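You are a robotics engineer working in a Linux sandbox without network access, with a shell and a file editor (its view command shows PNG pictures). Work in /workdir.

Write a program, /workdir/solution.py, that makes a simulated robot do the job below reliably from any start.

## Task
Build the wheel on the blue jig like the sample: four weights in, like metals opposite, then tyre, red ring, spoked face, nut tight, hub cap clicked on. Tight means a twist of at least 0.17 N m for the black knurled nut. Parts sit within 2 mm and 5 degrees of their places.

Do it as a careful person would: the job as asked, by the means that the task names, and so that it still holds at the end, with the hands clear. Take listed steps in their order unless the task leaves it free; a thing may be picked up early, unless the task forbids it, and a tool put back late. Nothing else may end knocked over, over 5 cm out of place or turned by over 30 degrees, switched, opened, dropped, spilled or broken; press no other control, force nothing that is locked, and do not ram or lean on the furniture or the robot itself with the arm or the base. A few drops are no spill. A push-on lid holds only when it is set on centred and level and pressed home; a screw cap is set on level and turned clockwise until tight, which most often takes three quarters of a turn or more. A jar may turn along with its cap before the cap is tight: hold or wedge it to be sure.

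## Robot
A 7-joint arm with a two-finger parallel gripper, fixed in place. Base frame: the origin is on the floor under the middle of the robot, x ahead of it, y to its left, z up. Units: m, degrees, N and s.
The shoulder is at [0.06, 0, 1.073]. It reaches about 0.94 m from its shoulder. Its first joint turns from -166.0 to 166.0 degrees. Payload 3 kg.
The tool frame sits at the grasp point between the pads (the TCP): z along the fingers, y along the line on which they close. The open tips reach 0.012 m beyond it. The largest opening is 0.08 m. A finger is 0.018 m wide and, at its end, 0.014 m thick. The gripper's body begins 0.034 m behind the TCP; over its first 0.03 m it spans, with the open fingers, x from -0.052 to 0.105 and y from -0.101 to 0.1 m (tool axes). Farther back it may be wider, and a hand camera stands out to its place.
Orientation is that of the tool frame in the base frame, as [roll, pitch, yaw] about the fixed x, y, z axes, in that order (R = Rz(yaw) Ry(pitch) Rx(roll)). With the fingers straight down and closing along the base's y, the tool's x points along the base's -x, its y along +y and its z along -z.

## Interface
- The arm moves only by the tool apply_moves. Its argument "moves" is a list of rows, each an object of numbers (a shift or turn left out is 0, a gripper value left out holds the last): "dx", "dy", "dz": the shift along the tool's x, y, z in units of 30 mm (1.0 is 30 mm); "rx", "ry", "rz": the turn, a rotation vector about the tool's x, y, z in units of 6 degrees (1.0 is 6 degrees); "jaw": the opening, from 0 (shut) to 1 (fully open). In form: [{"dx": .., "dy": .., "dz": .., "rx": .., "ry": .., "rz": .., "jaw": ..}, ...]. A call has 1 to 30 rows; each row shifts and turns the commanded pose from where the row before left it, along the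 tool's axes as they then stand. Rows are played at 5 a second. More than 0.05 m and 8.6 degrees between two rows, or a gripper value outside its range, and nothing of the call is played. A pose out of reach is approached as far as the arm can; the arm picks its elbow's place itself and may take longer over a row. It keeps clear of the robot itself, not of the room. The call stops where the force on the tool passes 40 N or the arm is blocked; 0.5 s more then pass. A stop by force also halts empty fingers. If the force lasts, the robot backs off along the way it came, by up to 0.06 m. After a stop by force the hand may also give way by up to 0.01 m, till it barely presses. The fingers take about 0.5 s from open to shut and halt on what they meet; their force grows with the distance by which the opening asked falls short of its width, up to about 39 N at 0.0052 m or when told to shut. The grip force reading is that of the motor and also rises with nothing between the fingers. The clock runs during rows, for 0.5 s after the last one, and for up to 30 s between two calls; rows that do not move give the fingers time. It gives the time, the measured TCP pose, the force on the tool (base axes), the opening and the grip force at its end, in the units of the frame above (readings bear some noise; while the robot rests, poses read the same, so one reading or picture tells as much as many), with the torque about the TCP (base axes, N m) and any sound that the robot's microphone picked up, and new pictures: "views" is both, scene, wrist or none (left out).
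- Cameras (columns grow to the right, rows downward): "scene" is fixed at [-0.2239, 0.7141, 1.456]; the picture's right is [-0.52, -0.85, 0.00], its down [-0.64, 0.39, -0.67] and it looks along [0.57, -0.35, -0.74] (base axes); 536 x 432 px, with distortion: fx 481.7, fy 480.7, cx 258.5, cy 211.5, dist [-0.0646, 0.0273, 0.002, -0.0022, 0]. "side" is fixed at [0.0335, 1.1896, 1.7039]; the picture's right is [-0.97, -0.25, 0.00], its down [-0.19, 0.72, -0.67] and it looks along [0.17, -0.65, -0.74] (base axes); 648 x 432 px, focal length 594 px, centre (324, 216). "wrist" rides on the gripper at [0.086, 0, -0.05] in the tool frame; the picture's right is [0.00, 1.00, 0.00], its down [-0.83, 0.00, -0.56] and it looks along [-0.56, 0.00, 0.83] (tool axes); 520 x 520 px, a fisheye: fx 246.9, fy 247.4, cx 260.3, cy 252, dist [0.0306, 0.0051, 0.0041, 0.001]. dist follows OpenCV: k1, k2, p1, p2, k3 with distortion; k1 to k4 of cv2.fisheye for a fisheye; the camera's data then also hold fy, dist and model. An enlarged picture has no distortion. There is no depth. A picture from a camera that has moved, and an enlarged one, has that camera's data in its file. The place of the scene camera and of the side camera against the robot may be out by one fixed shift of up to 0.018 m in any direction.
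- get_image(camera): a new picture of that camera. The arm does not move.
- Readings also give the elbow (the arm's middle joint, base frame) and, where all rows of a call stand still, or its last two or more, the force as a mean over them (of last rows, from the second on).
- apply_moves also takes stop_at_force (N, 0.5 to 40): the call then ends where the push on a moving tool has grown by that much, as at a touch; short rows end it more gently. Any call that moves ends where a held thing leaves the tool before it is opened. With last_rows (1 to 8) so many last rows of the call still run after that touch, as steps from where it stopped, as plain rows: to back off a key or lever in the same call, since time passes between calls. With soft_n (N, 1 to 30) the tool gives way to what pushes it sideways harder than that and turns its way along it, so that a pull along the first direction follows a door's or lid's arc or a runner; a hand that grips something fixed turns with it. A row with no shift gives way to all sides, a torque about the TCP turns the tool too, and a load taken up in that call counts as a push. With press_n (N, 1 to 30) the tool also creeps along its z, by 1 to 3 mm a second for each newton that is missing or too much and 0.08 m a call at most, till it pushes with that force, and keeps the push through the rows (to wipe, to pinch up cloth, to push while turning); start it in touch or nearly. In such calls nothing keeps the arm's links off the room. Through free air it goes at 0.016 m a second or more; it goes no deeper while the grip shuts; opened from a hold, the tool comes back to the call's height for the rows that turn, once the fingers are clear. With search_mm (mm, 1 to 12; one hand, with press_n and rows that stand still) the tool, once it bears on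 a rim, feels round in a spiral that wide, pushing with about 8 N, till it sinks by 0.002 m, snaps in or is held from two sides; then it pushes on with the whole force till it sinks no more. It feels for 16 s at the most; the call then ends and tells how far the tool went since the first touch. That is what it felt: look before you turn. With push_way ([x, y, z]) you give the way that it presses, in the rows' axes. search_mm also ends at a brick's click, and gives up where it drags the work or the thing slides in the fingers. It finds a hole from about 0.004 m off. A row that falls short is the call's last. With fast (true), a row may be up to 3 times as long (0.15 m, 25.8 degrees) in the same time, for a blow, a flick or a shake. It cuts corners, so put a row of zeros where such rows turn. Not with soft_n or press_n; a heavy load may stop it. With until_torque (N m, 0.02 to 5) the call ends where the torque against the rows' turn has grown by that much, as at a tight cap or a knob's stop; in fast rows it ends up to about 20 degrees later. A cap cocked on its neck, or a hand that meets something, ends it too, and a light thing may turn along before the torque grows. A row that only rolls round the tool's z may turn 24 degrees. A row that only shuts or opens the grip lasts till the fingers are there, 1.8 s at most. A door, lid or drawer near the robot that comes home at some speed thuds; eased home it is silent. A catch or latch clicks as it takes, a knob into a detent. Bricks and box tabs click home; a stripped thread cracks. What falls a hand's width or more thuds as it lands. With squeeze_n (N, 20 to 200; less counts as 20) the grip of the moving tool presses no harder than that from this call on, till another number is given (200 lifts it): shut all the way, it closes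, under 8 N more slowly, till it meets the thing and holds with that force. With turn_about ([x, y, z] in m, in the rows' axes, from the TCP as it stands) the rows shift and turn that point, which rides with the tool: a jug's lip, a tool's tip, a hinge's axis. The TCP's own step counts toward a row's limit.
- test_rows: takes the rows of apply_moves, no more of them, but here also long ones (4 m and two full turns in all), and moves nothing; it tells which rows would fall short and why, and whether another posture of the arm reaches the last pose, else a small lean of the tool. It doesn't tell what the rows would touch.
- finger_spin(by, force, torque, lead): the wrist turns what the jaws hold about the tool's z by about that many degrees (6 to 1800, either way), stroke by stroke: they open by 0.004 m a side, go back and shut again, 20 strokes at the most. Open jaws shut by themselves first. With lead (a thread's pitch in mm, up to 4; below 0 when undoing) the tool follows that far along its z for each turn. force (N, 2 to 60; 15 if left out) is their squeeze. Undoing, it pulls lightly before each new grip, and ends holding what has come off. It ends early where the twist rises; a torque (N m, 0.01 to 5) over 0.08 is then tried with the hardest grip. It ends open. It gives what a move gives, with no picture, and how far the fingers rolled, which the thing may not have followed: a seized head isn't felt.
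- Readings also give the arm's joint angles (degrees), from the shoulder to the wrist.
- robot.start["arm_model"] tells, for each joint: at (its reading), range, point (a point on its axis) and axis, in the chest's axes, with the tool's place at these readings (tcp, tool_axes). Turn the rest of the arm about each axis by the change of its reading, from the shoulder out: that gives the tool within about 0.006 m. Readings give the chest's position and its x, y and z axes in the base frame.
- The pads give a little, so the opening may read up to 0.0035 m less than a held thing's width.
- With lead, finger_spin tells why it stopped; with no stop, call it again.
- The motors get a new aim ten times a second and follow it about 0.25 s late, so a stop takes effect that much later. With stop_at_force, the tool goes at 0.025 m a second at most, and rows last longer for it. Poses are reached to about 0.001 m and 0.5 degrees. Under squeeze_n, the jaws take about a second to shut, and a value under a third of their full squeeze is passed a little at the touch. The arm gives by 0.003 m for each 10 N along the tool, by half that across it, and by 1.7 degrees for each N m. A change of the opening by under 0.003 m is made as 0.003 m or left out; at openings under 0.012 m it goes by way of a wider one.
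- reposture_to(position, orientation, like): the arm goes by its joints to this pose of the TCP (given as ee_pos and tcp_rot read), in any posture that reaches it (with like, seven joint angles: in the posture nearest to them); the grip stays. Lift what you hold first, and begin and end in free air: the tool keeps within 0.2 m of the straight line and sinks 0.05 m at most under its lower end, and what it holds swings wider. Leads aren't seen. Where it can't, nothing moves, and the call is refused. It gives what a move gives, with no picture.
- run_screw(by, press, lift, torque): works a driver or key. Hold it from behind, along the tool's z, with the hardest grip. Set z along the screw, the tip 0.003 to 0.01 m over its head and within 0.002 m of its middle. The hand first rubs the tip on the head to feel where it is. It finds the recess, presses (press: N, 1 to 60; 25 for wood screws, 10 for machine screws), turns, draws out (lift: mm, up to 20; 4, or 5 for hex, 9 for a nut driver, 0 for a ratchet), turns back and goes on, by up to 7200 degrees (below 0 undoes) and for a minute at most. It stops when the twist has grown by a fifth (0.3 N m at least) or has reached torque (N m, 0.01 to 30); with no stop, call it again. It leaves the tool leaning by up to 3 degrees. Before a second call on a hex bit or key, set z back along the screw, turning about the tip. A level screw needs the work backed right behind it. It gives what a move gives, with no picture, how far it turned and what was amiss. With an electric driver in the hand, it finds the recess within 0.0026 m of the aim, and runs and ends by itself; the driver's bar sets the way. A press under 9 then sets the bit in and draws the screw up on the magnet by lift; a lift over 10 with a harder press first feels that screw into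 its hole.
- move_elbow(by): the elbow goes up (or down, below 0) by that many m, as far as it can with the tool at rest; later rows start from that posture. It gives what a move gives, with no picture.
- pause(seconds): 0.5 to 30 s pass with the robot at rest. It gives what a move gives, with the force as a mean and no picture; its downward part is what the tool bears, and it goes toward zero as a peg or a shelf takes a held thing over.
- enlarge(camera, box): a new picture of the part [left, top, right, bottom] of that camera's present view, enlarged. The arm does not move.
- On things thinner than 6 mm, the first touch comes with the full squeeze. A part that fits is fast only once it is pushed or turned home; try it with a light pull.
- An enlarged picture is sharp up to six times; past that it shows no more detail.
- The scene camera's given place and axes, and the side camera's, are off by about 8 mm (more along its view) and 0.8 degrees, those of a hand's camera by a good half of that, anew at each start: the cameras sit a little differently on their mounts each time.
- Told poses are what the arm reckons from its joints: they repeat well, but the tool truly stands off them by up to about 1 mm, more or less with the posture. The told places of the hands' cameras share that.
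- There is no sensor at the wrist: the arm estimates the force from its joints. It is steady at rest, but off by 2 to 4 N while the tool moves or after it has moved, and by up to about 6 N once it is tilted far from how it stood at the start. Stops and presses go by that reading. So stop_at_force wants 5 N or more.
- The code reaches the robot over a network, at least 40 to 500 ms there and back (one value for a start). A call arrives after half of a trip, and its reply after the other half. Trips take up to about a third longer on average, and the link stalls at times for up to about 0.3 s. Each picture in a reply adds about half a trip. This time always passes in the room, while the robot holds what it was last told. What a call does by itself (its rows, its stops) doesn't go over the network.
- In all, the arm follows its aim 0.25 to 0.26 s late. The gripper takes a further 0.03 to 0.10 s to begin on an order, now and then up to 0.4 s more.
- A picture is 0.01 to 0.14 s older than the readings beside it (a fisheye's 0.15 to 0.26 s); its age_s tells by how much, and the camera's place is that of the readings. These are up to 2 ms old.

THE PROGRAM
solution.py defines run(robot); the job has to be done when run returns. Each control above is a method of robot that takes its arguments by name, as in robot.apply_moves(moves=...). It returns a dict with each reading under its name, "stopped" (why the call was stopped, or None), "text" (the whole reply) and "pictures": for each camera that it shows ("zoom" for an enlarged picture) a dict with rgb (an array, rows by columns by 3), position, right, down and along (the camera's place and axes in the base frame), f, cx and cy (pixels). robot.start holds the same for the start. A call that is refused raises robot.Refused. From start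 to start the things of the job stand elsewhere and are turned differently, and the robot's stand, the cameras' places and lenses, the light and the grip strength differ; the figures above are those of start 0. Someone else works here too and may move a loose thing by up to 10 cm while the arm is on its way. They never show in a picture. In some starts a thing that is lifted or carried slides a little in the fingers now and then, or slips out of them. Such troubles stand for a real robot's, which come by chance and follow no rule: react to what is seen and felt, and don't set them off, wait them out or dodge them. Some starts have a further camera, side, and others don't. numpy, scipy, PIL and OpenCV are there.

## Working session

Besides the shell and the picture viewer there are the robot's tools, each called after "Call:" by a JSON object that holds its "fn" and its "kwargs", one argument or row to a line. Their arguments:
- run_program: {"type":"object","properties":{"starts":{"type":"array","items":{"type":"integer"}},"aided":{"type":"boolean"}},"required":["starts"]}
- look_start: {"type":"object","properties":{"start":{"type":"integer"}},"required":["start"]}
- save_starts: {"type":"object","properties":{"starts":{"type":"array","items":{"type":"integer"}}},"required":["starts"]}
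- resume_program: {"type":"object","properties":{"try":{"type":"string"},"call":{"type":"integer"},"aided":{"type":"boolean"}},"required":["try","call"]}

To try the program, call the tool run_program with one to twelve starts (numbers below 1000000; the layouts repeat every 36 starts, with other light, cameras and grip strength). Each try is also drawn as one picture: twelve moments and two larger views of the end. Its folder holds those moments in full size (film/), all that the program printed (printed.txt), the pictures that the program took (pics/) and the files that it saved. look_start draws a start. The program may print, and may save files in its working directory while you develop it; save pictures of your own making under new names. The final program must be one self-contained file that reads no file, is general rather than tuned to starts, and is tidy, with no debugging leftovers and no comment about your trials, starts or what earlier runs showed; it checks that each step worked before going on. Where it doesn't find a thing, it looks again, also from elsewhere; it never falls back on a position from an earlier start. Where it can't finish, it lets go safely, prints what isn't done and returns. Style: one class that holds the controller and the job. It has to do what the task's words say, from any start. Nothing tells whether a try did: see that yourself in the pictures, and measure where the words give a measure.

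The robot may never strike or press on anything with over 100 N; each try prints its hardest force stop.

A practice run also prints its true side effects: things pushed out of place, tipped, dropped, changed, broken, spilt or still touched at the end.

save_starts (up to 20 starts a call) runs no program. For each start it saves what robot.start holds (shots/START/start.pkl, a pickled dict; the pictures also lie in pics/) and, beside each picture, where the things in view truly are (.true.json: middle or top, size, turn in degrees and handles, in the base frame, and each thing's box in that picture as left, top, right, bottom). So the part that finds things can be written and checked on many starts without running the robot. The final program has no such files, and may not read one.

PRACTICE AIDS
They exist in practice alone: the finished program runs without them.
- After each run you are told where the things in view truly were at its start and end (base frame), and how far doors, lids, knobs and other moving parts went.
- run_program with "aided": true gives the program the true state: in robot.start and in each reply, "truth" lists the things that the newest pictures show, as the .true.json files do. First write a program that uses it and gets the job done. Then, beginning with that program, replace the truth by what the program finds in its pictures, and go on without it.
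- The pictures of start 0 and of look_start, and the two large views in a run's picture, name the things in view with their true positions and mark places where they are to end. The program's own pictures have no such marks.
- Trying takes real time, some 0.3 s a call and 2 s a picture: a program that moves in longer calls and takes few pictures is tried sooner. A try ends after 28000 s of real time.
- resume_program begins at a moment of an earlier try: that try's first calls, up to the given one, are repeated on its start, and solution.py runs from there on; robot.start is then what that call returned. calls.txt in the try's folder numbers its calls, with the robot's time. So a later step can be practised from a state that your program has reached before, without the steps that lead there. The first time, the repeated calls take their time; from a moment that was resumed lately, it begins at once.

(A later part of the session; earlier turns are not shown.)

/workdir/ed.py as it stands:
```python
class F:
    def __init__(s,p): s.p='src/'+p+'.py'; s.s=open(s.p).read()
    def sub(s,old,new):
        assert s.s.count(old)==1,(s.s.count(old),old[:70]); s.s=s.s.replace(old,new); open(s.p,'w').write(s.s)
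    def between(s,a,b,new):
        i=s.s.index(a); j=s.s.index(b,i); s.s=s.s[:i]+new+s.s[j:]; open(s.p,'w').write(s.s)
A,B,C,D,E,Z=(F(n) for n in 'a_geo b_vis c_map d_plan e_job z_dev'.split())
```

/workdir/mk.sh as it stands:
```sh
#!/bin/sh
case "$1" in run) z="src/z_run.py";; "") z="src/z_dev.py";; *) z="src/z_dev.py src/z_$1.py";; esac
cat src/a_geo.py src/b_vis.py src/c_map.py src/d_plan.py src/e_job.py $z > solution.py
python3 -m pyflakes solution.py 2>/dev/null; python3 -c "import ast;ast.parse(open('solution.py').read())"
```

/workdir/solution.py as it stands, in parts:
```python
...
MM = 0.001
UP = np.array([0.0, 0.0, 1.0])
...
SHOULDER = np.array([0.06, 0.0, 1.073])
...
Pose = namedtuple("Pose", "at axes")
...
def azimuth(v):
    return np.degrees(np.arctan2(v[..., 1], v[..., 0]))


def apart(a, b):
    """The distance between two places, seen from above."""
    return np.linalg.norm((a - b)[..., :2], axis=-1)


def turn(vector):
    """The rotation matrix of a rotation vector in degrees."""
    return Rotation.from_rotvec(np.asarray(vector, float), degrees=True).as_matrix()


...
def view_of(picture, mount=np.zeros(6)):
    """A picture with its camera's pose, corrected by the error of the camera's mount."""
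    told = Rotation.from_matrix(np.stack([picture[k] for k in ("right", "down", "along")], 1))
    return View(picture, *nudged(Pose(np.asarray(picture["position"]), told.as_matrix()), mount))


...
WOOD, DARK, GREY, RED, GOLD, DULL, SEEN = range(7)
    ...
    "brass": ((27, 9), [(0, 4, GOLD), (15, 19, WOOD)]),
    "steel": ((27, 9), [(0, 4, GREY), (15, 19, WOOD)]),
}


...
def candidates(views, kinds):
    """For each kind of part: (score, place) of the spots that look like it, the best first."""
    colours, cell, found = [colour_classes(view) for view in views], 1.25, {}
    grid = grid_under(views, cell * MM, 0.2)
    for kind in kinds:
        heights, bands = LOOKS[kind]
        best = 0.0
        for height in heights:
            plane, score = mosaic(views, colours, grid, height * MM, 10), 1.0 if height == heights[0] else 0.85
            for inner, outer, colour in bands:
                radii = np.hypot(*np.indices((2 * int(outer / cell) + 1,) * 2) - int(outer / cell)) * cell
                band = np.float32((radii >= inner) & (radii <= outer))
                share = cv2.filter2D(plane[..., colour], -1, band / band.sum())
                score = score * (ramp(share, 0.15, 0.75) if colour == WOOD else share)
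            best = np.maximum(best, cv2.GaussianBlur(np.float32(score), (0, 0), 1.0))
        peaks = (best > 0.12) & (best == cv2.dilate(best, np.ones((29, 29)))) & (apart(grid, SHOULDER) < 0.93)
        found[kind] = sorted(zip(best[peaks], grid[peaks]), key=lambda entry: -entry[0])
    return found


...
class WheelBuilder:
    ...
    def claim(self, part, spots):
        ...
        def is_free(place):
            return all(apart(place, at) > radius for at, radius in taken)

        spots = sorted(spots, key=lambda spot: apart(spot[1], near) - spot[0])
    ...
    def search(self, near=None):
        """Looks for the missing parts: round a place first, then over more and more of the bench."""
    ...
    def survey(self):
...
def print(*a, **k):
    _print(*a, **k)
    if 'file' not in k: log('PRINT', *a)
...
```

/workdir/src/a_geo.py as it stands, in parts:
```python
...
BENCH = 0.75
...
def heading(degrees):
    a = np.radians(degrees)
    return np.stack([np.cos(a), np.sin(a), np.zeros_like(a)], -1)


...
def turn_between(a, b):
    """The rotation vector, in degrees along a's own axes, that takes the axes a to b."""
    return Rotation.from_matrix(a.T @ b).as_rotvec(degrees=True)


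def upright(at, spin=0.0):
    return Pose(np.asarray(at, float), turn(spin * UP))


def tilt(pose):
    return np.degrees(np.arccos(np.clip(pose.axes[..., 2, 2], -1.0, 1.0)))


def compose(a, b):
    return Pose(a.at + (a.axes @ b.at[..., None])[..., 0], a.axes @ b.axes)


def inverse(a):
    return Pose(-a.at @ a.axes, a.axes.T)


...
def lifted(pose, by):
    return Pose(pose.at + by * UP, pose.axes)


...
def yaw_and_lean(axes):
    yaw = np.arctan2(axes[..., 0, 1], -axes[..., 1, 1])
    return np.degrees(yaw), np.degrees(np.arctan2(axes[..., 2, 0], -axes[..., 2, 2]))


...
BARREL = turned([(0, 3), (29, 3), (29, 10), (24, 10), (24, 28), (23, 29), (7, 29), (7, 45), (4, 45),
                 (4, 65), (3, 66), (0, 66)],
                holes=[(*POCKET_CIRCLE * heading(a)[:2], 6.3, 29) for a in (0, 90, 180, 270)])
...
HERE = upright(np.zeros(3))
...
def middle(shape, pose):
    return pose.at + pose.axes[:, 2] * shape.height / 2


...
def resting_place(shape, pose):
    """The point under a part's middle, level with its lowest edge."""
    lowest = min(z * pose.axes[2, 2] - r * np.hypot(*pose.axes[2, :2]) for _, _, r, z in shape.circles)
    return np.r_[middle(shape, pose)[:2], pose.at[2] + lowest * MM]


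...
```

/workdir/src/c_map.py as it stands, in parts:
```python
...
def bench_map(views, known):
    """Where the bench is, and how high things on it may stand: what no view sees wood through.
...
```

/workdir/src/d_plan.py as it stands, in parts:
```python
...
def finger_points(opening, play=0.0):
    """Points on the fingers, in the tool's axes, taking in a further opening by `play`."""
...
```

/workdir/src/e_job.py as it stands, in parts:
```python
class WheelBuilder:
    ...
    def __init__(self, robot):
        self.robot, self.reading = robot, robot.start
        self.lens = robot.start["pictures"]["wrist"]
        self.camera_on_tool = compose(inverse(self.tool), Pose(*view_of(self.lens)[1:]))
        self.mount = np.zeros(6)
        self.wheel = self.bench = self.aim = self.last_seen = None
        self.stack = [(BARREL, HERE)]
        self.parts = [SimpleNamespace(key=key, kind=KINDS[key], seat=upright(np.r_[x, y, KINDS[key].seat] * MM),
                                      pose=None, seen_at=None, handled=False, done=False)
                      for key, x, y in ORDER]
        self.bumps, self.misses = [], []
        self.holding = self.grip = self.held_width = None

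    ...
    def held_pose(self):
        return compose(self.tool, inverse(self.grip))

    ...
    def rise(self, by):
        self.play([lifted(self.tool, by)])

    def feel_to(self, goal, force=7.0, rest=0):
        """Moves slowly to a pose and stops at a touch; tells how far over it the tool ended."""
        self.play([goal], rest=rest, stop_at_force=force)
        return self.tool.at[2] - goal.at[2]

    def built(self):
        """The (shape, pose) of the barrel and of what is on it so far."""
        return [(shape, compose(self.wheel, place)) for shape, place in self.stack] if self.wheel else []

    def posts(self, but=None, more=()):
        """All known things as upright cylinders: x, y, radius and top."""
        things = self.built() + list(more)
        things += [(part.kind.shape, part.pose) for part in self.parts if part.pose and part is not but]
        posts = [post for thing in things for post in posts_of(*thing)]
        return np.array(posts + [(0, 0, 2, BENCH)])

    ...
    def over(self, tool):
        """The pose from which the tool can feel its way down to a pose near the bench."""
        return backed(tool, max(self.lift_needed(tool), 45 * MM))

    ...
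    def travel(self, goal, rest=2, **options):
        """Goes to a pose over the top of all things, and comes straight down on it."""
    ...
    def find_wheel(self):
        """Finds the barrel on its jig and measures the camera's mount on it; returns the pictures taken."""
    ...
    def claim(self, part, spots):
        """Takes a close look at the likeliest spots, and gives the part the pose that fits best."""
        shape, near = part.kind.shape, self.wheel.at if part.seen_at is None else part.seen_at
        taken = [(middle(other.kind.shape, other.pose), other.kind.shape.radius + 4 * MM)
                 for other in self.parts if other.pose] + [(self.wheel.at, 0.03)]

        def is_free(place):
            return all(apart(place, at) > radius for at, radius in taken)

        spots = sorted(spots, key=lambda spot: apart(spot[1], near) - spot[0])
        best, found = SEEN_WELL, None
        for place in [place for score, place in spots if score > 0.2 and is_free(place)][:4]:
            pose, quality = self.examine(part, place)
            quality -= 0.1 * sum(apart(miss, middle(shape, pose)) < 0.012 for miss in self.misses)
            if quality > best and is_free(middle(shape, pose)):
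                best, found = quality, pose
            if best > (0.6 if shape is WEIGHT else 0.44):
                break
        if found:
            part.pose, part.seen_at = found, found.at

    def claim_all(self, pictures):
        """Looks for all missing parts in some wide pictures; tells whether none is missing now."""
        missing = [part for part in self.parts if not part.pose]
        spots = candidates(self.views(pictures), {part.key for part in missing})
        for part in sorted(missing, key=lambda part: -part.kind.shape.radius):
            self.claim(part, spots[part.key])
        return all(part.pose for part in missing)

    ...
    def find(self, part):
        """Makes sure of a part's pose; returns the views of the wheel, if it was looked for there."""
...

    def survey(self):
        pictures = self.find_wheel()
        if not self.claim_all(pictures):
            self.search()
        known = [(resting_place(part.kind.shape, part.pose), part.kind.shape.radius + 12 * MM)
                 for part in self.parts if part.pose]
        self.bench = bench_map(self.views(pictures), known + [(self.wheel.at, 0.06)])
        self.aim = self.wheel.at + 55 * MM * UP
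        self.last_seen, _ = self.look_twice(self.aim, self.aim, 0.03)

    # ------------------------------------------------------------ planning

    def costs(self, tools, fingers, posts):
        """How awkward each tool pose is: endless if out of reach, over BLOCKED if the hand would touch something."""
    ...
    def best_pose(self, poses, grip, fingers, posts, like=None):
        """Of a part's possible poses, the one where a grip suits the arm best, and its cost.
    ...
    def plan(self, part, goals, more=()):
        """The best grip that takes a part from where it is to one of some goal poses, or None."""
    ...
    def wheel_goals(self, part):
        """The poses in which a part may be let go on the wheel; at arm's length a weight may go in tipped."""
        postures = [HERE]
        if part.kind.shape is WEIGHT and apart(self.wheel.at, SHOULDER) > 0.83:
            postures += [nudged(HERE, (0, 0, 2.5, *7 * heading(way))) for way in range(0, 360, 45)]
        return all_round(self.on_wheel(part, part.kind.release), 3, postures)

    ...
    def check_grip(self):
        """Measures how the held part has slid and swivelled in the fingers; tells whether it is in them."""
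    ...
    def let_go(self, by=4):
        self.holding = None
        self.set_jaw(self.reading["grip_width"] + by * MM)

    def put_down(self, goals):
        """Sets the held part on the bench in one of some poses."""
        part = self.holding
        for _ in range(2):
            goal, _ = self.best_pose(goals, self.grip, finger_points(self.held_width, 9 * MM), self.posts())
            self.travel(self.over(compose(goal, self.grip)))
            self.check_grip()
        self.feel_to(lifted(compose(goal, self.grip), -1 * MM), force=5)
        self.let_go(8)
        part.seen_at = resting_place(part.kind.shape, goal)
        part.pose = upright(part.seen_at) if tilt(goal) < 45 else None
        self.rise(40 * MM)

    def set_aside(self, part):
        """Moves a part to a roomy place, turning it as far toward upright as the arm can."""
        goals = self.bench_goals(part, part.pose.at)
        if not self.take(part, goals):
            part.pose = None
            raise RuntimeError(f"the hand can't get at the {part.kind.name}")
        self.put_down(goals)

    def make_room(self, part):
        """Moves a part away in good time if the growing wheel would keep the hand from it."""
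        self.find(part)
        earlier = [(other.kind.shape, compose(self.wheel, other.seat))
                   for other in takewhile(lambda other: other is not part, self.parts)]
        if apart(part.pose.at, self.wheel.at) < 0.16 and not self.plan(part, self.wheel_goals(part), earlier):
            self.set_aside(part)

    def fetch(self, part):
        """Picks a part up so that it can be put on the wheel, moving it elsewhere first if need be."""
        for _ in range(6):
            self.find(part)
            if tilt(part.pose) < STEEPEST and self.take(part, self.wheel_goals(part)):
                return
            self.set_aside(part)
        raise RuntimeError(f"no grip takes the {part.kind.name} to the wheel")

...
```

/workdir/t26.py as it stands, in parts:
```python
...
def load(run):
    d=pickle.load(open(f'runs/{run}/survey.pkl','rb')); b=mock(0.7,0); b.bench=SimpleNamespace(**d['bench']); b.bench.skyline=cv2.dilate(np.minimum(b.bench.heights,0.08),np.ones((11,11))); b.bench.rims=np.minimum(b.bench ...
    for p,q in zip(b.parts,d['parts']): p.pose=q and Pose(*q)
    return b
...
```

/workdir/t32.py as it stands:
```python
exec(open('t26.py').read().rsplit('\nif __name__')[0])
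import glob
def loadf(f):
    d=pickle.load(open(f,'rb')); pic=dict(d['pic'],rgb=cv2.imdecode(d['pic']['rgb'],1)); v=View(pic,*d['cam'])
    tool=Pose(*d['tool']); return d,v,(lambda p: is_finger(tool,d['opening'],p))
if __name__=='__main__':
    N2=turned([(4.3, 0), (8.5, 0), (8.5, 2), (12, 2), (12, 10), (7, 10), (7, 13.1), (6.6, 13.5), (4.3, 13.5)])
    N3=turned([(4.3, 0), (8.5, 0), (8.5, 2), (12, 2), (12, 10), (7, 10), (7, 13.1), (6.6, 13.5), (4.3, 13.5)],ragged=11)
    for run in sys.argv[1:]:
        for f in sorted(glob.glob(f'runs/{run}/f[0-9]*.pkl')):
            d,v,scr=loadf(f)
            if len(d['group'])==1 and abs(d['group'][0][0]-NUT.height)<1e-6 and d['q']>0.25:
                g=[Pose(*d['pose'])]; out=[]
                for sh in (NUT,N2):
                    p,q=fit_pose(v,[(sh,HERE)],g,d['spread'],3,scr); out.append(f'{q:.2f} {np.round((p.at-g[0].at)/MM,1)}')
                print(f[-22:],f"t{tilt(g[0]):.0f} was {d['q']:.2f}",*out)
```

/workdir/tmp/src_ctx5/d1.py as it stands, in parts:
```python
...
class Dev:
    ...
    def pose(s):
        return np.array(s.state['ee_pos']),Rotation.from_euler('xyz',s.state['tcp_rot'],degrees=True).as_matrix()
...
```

View /workdir/tmp/m2.png

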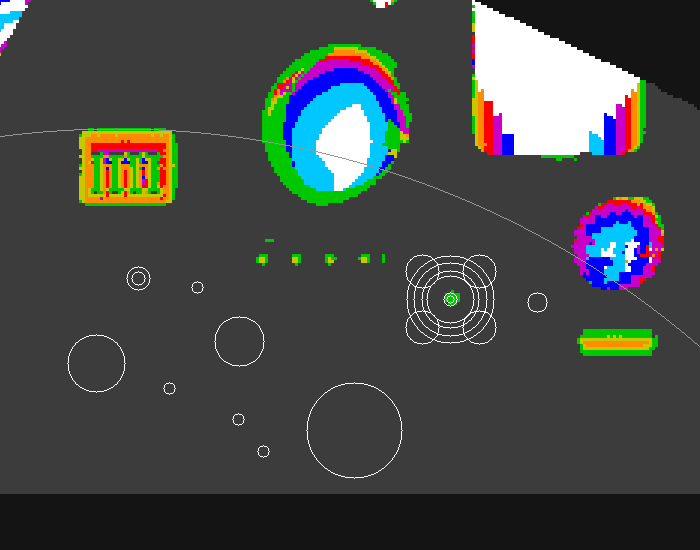

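```bash
cd /workdir && python3 - <<'E'
from ed import *
C.sub('''    "steel": ((27, 9), [(0, 4, GREY), (15, 19, WOOD)]),
''','''    "steel": ((27, 9), [(0, 4, GREY), (15, 19, WOOD)]),
    "sample": ((50,), [(25.5, 28.5, RED), (33, 42, DARK)]),
''')
C.sub('''np.ones((29, 29)))) & (apart(grid, SHOULDER) < 0.93)
''','''np.ones((29, 29))))
''')
E.sub('''            return all(apart(place, at) > radius for at, radius in taken)
''','''            return apart(place, SHOULDER) < 0.93 and all(apart(place, at) > radius for at, radius in taken)
''')
E
sh mk.sh; cat > t43.py <<'E'
exec(open('solution.py').read().split('\nimport functools')[0])
import glob,json,re,pickle,sys
from multiprocessing import Pool
def one(d):
    log=open(d+'/log.txt').read(); m=re.search(r'mount \[(.*?)\] wheel \[',log)
    if not m: return
    mount=np.array(m[1].split(),float); w=Pose(*pickle.load(open(d+'/survey.pkl','rb'))['wheel'])
    vs=[]
    for f in sorted(glob.glob(d+'/pics/*_wrist.png'))[1:16]:
        p=json.load(open(f[:-4]+'.json')); p['rgb']=cv2.imread(f)[...,::-1].copy(); vs.append(view_of(p,mount))
    c=candidates(vs,['sample'])['sample']; a=45*round(azimuth(w.axes[:,0])/45)
    return d[5:]+f' r {apart(w.at,SHOULDER):.2f} {a} '+' '.join(f'{s:.2f} {np.round((p-w.at)[:2]@turn(a*UP)[:2,:2]/MM)}' for s,p in c[:3])
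with Pool(4) as P:
    for r in P.map(one,sorted(glob.glob('runs/029*')+glob.glob('runs/03[045]*'))): 
        if r: print(r)
E
python3 t43.py
```

```text
029_start120 r 0.66 0 0.36 [164.  51.]
029_start122 r 0.84 0 0.26 [164.  50.]
029_start124 r 0.77 0 0.35 [164.  50.]
029_start126 r 0.70 0 0.40 [164.  50.]
029_start134 r 0.86 0 0.30 [164.  49.]
029_start135 r 0.87 0 0.28 [163.  50.]
030_start121 r 0.63 -45 0.30 [164.  51.]
030_start132 r 0.75 0 0.39 [164.  51.]
030_start139 r 0.79 0 0.34 [164.  51.]
030_start141 r 0.79 0 0.33 [164.  51.]
030_start149 r 0.84 0 0.29 [164.  50.]
030_start150 r 0.75 0 0.40 [164.  52.]
034_start121 r 0.63 -45 0.29 [164.  50.]
034_start123 r 0.77 0 0.26 [165.  49.]
034_start144 r 0.70 0 0.31 [164.  51.]
034_start145 r 0.80 0 0.28 [165.  51.]
034_start146 r 0.64 0 0.29 [164.  50.]
034_start147 r 0.77 0 0.31 [165.  51.]
034_start148 r 0.71 0 0.27 [165.  51.]
034_start151 r 0.80 0 0.38 [164.  50.]
035_start125 r 0.79 0 0.31 [164.  51.]
035_start127 r 0.80 0 0.32 [165.  51.]
035_start128 r 0.79 0 0.31 [164.  51.]
035_start129 r 0.79 0 0.36 [165.  51.]
035_start131 r 0.77 0 0.33 [164.  50.]
035_start133 r 0.73 0 0.35 [165.  51.]
```

```bash
cd /workdir && python3 - <<'E'
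from ed import *
E.sub('''        self.stack = [(BARREL, HERE)]
''','''        self.stack, self.sample = [(BARREL, HERE)], []
''')
E.sub('things = self.built() + list(more)','things = self.built() + self.sample + list(more)')
E.between('''    def survey(self):''','''        self.aim = self.wheel.at''','''    def survey(self):
        """Finds the barrel, the finished sample, the loose parts and whatever else stands on the bench."""
        pictures = self.find_wheel()
        views, known = self.views(pictures), [(self.wheel.at, 0.06)]
        for _, place in candidates(views, ["sample"])["sample"][:1]:
            self.sample = [(part.kind.shape, compose(upright(place), part.seat)) for part in self.parts]
            known.append((place, 0.06))
        if not self.claim_all(pictures):
            self.search()
        known += [(resting_place(part.kind.shape, part.pose), part.kind.shape.radius + 12 * MM)
                  for part in self.parts if part.pose]
        self.bench = bench_map(views, known)
''')
E.sub('''        taken = [(middle(other.kind.shape, other.pose), other.kind.shape.radius + 4 * MM)
                 for other in self.parts if other.pose] + [(self.wheel.at, 0.03)]
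''','''        others = self.sample + [(other.kind.shape, other.pose) for other in self.parts if other.pose]
        taken = [(middle(*other), other[0].radius + 4 * MM) for other in others] + [(self.wheel.at, 0.03)]
''')
E.between('''    def make_room(self, part):''','''    def fetch(self, part):''','''    def make_room(self, part):
        """Moves a part away in good time if the growing wheel would hem it in."""
        self.find(part)
        earlier = [(other.kind.shape, compose(self.wheel, other.seat))
                   for other in takewhile(lambda other: other is not part, self.parts)]
        if earlier and apart(part.pose.at, self.wheel.at) < 0.16:
            now, later = (self.plan(part, self.wheel_goals(part), more) for more in ((), earlier))
            if not later or now and later.cost > now.cost + 12:
                self.set_aside(part)

''')
E
sh mk.sh; for s in 125 127 131 133; do echo == $s; grep -B9 -A3 'is_in False' runs/035_start$s/log.txt | grep -v 'sight\|FOUND\|> fit\|press_n' | sed 's/stopped in.*//; s/  */ /g' | cut -c1-110; done
```

```text
== 125
 plan steel -> cost 2 w 12 held 10.1 lean 0>0 roll 0 sw 299>206 tilt 0>0
 fit 46 q=0.76 n=157 d [-0.2 -0. -0. ] [-0.1 0.1 0. ]
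 fit 47 q=0.43 n=121 d [ 0.1 -0.4 0.9] [ 0.3 0.7 -0. ]
 fit 48 q=0.43 n=121 d [ 0.1 -0.4 0.9] [ 0.3 0.7 -0. ]
 fit 49 q=0.69 n=825 d [ 0.4 -0. -0.2] [0. 0. 0.1]
 c153 {} at [394. 700.6 821.7] F [-1.4, -0.8, -2.4] T [-0.03, -0.11, -0.02] w 0.0107 35.0 
 fit 50 q=0.58 n=111 d [0. 0.3 0.7] [ 0. -1.8 0. ]
 is_in False [-0.8 1. 7.9] 1.9
 fit 51 q=0.74 n=65 d [ 0.1 0. -0.5] [0. 2. 0.]
 is_in True [-1.1 -1.5 -6.5] 0.4
== 127
 fit 35 q=0.88 n=87 d [-1.5 0.5 -1.8] [-0.3 -0.5 0. ]
 plan steel -> cost 4 w 12 held 9.1 lean -15>-15 roll 0 sw 300>212 tilt 0>0
 fit 36 q=0.87 n=154 d [ 0.2 -0.2 0.1] [0. 0. 0.]
 fit 37 q=0.54 n=138 d [-0.1 0.7 -0.3] [-0.3 -0.4 0. ]
 fit 38 q=0.68 n=867 d [-0. -0.3 -0.1] [ 0. -0. 0.4]
 c129 {} at [493.9 687.4 824.5] F [0.9, 0.7, -0.6] T [-0.09, 0.06, 0.0] w 0.0108 33.0 
 is_in False [-0.7 -0.5 6.2] 0.4
 is_in True [ 0.8 2.2 -7.9] 0.5
 fit 39 q=0.79 n=109 d [1.1 0.3 0.4] [-0.2 -0.3 0. ]
== 131
 plan nut -> cost 3 w 24 held 4.7 lean 10>10 roll 0 sw 363>300 tilt 0>0
 plan brass -> cost 1 w 12 held 10.1 lean 0>0 roll 0 sw 342>301 tilt 0>0
 fit 23 q=0.86 n=156 d [ 0.4 0.1 -0.7] [ 0. -0. 0.]
 fit 24 q=0.74 n=120 d [ 0.6 -1. 0.2] [ 1.2 -0.1 -0.1]
 fit 25 q=0.80 n=655 d [ 1.1 -0.8 -0.2] [0. 0. 0.]
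 c87 {} at [466.2 669.3 822.6] F [-0.7, 0.2, 2.0] T [-0.18, -0.19, 0.13] w 0.0109 22.0 
 fit 26 q=0.73 n=127 d [ 0. 0.3 -0.1] [-0.7 0.5 0. ]
 is_in False [0.4 0.5 6.8] 0.9
 fit 27 q=0.73 n=79 d [ 0. -0.2 0.5] [-0.5 1.3 0. ]
 is_in True [-0.5 0.8 -7. ] 2.3
--
 plan steel -> cost 2 w 12 held 10.1 lean 0>0 roll 0 sw 298>211 tilt 0>0
 fit 40 q=0.86 n=157 d [-0.3 -0.3 -0.7] [-0. -0. 0.]
 fit 41 q=0.51 n=120 d [ 0.1 -0.9 1.2] [ 0.1 -1. 0. ]
 fit 42 q=0.64 n=832 d [0.4 0.5 0.2] [ 0. 0. -0.7]
 c149 {} at [445. 651.1 823.3] F [-0.2, 0.5, 1.6] T [-0.18, -0.07, 0.04] w 0.0109 22.2 
 fit 43 q=0.62 n=124 d [0.1 0.4 0.2] [ 0.6 0.5 -0. ]
 is_in False [-0.6 0.4 7.8] 0.7
 fit 44 q=0.75 n=76 d [ 0.1 -0.3 0.4] [-0.6 0.5 0. ]
 is_in True [-0.8 -1.3 -6.5] 0.9
== 133
 fit 39 q=0.77 n=157 d [-0.4 -0.3 0.5] [ 0. 0.1 -0. ]
 fit 40 q=0.45 n=125 d [ 0. 0.3 -0.2] [ 0.5 -0.6 0. ]
 fit 41 q=0.45 n=125 d [ 0. 0.3 -0.2] [ 0.5 -0.6 0. ]
 fit 42 q=0.66 n=812 d [ 0.1 -0.2 -0.2] [0. 0. 0.1]
 c147 {} at [444.4 599.6 822.9] F [0.4, -0.8, 0.1] T [0.28, 0.24, 0.01] w 0.0107 34.4 
 fit 43 q=0.47 n=116 d [-0. 0.1 -0.7] [-0.6 4. 0. ]
 fit 44 q=0.47 n=116 d [-0. 0.1 -0.7] [-0.6 4. 0. ]
 GRIP moved True [ 1.6 0.2 -0.7] 4.1 f44
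 is_in False [ 0.4 -0.8 5.2] 4.1
 fit 45 q=0.68 n=66 d [-0.1 -0.1 0.7] [-0.2 -2.9 -0. ]
 is_in True [ 0.3 2. -8. ] 1.4
```

```bash
cd /workdir && sed -n '/steel weight slipped/,/fit_part tyre/p' runs/035_start128/log.txt | grep -v 'sight\|search\|q=0.[0-9]* n=[0-9]* d .*XX' | sed 's/stopped in.*//; s/  */ /g; s/\[ /[/g' | awk '/fit [0-9]+ q/{l=$0; if(p) print; next} {p=/put_down|GRIP/; print}' | cut -c1-120 | head -90
```

```text
PRINT Trying again: the steel weight slipped out of the fingers
178s c125 > fit_part steel
 changed [28. -2. -2.] 0.01
FOUND steel [-19.1 -141.6 -24.8] t90.0 f39 TRUE [-10.6 -115.8 -9.8] t90 err [0.7 -0.7 0. ]
190s c135 > set_aside steel
 plan steel -> cost 60 w 26 held 26.0 lean 2>20 roll 0 sw 268>306 tilt 90>90
198s c138 > put_down 
 fit 40 q=0.81 n=98 d [0.2 0.5 0.2] [0.2 -12. 0. ]
 fit 41 q=0.83 n=97 d [-0.1 0. -0.6] [-0.1 -6. -0. ]
 c144 {} at [647.7 485.6 766. ] F [1.2, 1.6, -1.0] T [-0.34, -0.19, 0.0] w 0.025 39.5 
FOUND steel [102.6 -164.6 -24.8] t90.0 f45 TRUE [105.4 -134.8 -9.8] t90 err [0.4 -1.2 0. ]
218s c153 > set_aside steel
 plan steel -> cost 40 w 12 held 10.1 lean -31>51 roll -0 sw 216>301 tilt 90>8
226s c156 > put_down 
 fit 46 q=0.76 n=100 d [-0.1 0.4 0.3] [-0.2 -3.4 -0. ]
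 GRIP moved True [-0.6 -0.4 0.3] 3.4 f46
 fit 47 q=0.84 n=92 d [0.1 -0.3 -1. ] [0. 5.5 -0. ]
 GRIP moved True [2.1 0.3 -0. ] 5.5 f47
 c162 {} at [544.4 448. 769.4] F [-0.2, 2.2, -0.8] T [-0.32, 0.03, 0.25] w 0.0102 39.9 
FOUND steel [7.7 -192.1 -24.8] t90.0 f51 TRUE [-5.6 -172.8 -9.8] t90 err [0.6 0. 0. ]
249s c170 > set_aside steel
 plan steel -> cost 40 w 12 held 10.1 lean -31>51 roll -0 sw 303>302 tilt 90>8
259s c173 > put_down 
 fit 52 q=0.75 n=100 d [-0.2 0.6 0.6] [-0.1 -5.5 -0. ]
 GRIP moved True [-1.1 -0.6 0.7] 5.5 f52
 fit 53 q=0.83 n=98 d [0. -0.5 -1. ] [-0. 5.3 0. ]
 GRIP moved True [2. 0.5 0. ] 5.3 f53
 fit 54 q=0.15 n=109 d [5.6 -3.4 4. ] [-0.1 -0.4 -0. ]
 fit 55 q=0.54 n=130 d [-0. 0.2 0.3] [2. -0.1 -0. ]
 fit 56 q=0.17 n=109 d [7.4 -0. 3.3] [-0.5 -0.7 -0. ]
 fit 57 q=0.68 n=132 d [-0.3 -0.6 -0. ] [-0.3 -0.1 0. ]
FOUND steel [-52.3 -179.9 -24.8] t90.0 f57 TRUE [-65.6 -159.8 -9.8] t90 err [0.6 -0.8 0. ]
281s c187 > set_aside steel
 plan steel -> cost 40 w 12 held 10.1 lean -31>51 roll -0 sw 298>305 tilt 90>8
291s c190 > put_down 
 fit 58 q=0.77 n=100 d [-0.2 0.2 -0.2] [0.2 -3.2 0. ]
 GRIP moved True [-0.5 -0.3 -0.1] 3.2 f58
 fit 59 q=0.81 n=92 d [0.1 -0. -1. ] [0. 4.9 -0. ]
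 GRIP moved True [2. 0. -0.] 4.9 f59
 fit 60 q=0.15 n=108 d [10.6 -2. 3.9] [0.1 -0.4 0. ]
 fit 61 q=0.62 n=130 d [-0. -0.4 -0.1] [-0.1 -0.1 0. ]
 fit 62 q=0.15 n=109 d [11.6 -1.5 -0.3] [-0.2 -0.8 -0. ]
 fit 63 q=0.59 n=131 d [-0.1 -0.3 0.3] [-0.1 -0.1 0. ]
FOUND steel [-50.8 -179.1 -24.8] t90.0 f63 TRUE [-63.6 -158.8 -9.8] t90 err [0.1 -0.9 0. ]
313s c205 > set_aside steel
 plan steel -> cost 40 w 12 held 10.1 lean -31>51 roll -0 sw 298>305 tilt 90>8
323s c208 > put_down 
 fit 64 q=0.74 n=101 d [-0.2 0.3 0. ] [-0.1 -3.8 -0. ]
 GRIP moved True [-0.6 -0.3 0.1] 3.8 f64
 fit 65 q=0.85 n=93 d [0.1 -0.3 -1.2] [-0. 5.8 0. ]
 GRIP moved True [2.3 0.3 -0. ] 5.8 f65
 c214 {} at [483.9 459.7 766.6] F [-1.3, 1.4, -1.0] T [-0.29, -0.06, 0.21] w 0.0106 40.3 
FOUND steel [-51.7 -178.9 -24.8] t90.0 f69 TRUE [-64.6 -158.8 -9.8] t90 err [0.2 -0.8 0. ]
346s c223 > set_aside steel
 plan steel -> cost 40 w 12 held 10.1 lean -31>51 roll -0 sw 298>305 tilt 90>8
356s c226 > put_down 
 fit 70 q=0.81 n=97 d [-0.4 0.6 -0.2] [-0.4 -0.4 -0. ]
 fit 71 q=0.82 n=97 d [-0.2 0. 0.2] [0.3 0.3 0. ]
 c232 {} at [639.5 487.9 767.4] F [0.4, 2.9, 1.0] T [-0.17, -0.29, -0.34] w 0.0106 40.8 
PRINT Trying again: no grip takes the steel weight to the wheel
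371s c236 > fit_part steel
 plan steel -> cost 4 w 12 held 9.6 lean -15>-15 roll 0 sw 296>217 tilt 0>0
FOUND steel [-0.2 0.7 -0.4] t0.3 f76 TRUE [-0.4 17. 28.2] t0 err [-0. -0.2 -0.6]
396s c256 > fit_part steel
 plan steel -> cost 1 w 12 held 10.1 lean 0>0 roll 0 sw 299>219 tilt 0>0
FOUND steel [0.4 0.2 -0.2] t0.5 f82 TRUE [-0.2 -15.4 28. ] t0 err [0.6 -0.3 -0.2]
421s c276 > fit_part tyre
```

```bash
cd /workdir && python3 -c "
import cv2,numpy as np
L=[58,59,61,70,71]
ims=[cv2.resize(cv2.imread(f'runs/035_start128/f{n:03d}.jpg'),(360,360),interpolation=cv2.INTER_AREA) for n in L]
cv2.imwrite('/tmp/m.png',np.hstack(ims))"; cat > t44.py <<'E'
exec(open('t32.py').read().rsplit('\nif __name__',1)[0])
for n in (46,47,52,53,58,59,64,65,70,71):
    d,v,s=loadf(f'runs/035_start128/f{n:03d}.pkl'); t=Pose(*d['tool']); on=Pose(*d['group'][0][1])
    g=compose(Pose(*d['guesses'][0]),on); p=compose(Pose(*d['pose']),on); f=heading(yaw_and_lean(t.axes)[0])
    print(n,'lean %.1f'%yaw_and_lean(t.axes)[1],'tool',np.round(t.at/MM),'tilt fwd guess %.1f fit %.1f'%tuple(np.degrees(np.arcsin(x.axes[:,2]@f)) for x in (g,p)),'in tool',np.round(compose(inverse(t),p).at/MM,1))
E
python3 t44.py
```

```text
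46 lean 51.0 tool [531. 451. 812.] tilt fwd guess 8.0 fit 11.4 in tool [-8.3  0.4 16.4]
47 lean -27.9 tool [544. 448. 813.] tilt fwd guess 89.7 fit 84.8 in tool [-7.3  0.1 18.2]
52 lean 51.0 tool [544. 451. 814.] tilt fwd guess 8.0 fit 13.5 in tool [-8.2  0.6 16.1]
53 lean -25.7 tool [484. 460. 813.] tilt fwd guess 89.8 fit 84.9 in tool [-7.3  0.1 18. ]
58 lean 51.1 tool [641. 486. 813.] tilt fwd guess 7.9 fit 11.1 in tool [-9.2  0.3 16. ]
59 lean -28.1 tool [484. 459. 813.] tilt fwd guess 89.7 fit 85.3 in tool [-8.3  0.2 17.9]
64 lean 50.6 tool [641. 486. 813.] tilt fwd guess 8.5 fit 12.3 in tool [-8.5  0.3 16.2]
65 lean -26.7 tool [484. 461. 812.] tilt fwd guess 89.5 fit 83.8 in tool [-7.5  0.1 18.3]
70 lean 51.2 tool [640. 488. 813.] tilt fwd guess 8.0 fit 8.4 in tool [-8.1  0.5 17.2]
71 lean 51.1 tool [640. 488. 813.] tilt fwd guess 8.5 fit 8.2 in tool [-7.9  0.6 17.3]
```

View /tmp/m.png

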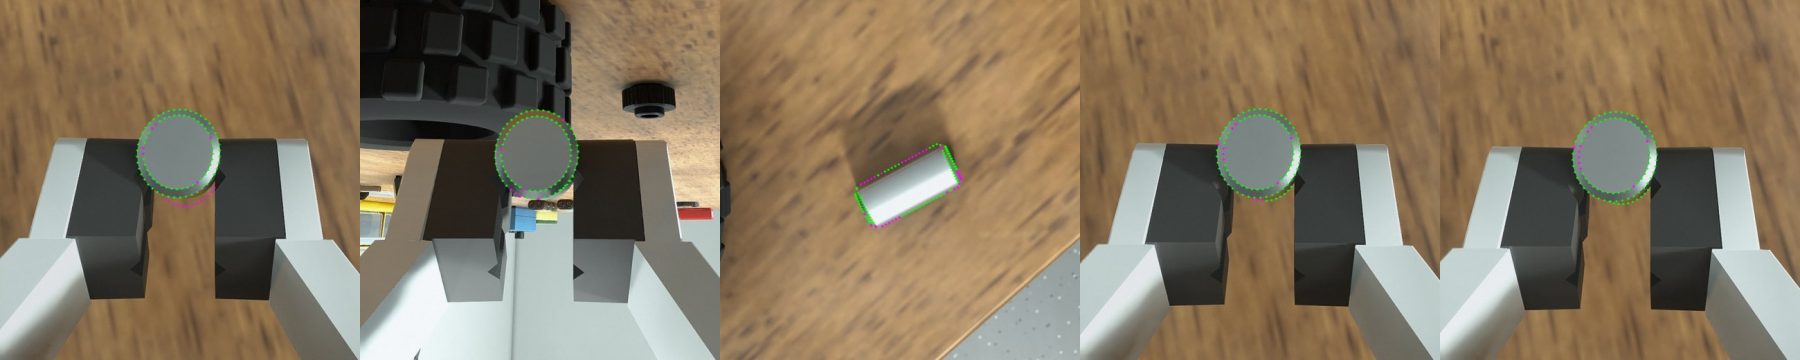

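```bash
cd /workdir && python3 - <<'E'
from ed import *
E.between('''    def put_down(self, goals):''','''    def set_aside(self, part):''','''    def put_down(self, goals):
        """Sets the held part on the bench in one of some poses."""
        part = self.holding
        for _ in range(2):
            goal, _ = self.best_pose(goals, self.grip, finger_points(self.held_width, 9 * MM), self.posts())
            self.travel(self.over(compose(goal, self.grip)))
            self.check_grip()
            if np.linalg.norm(turn_between(goal.axes, self.held_pose.axes)) < 7:
                break
        *place, height = resting_place(part.kind.shape, self.held_pose)
        self.feel_to(lifted(self.tool, BENCH - height - 1.5 * MM), force=5)
        part.seen_at = np.r_[place, BENCH]
        part.pose = upright(part.seen_at) if tilt(self.held_pose) < 45 else None
        self.let_go(8)
        self.rise(40 * MM)

''')
E
sh mk.sh
```

```text
(no output)
```

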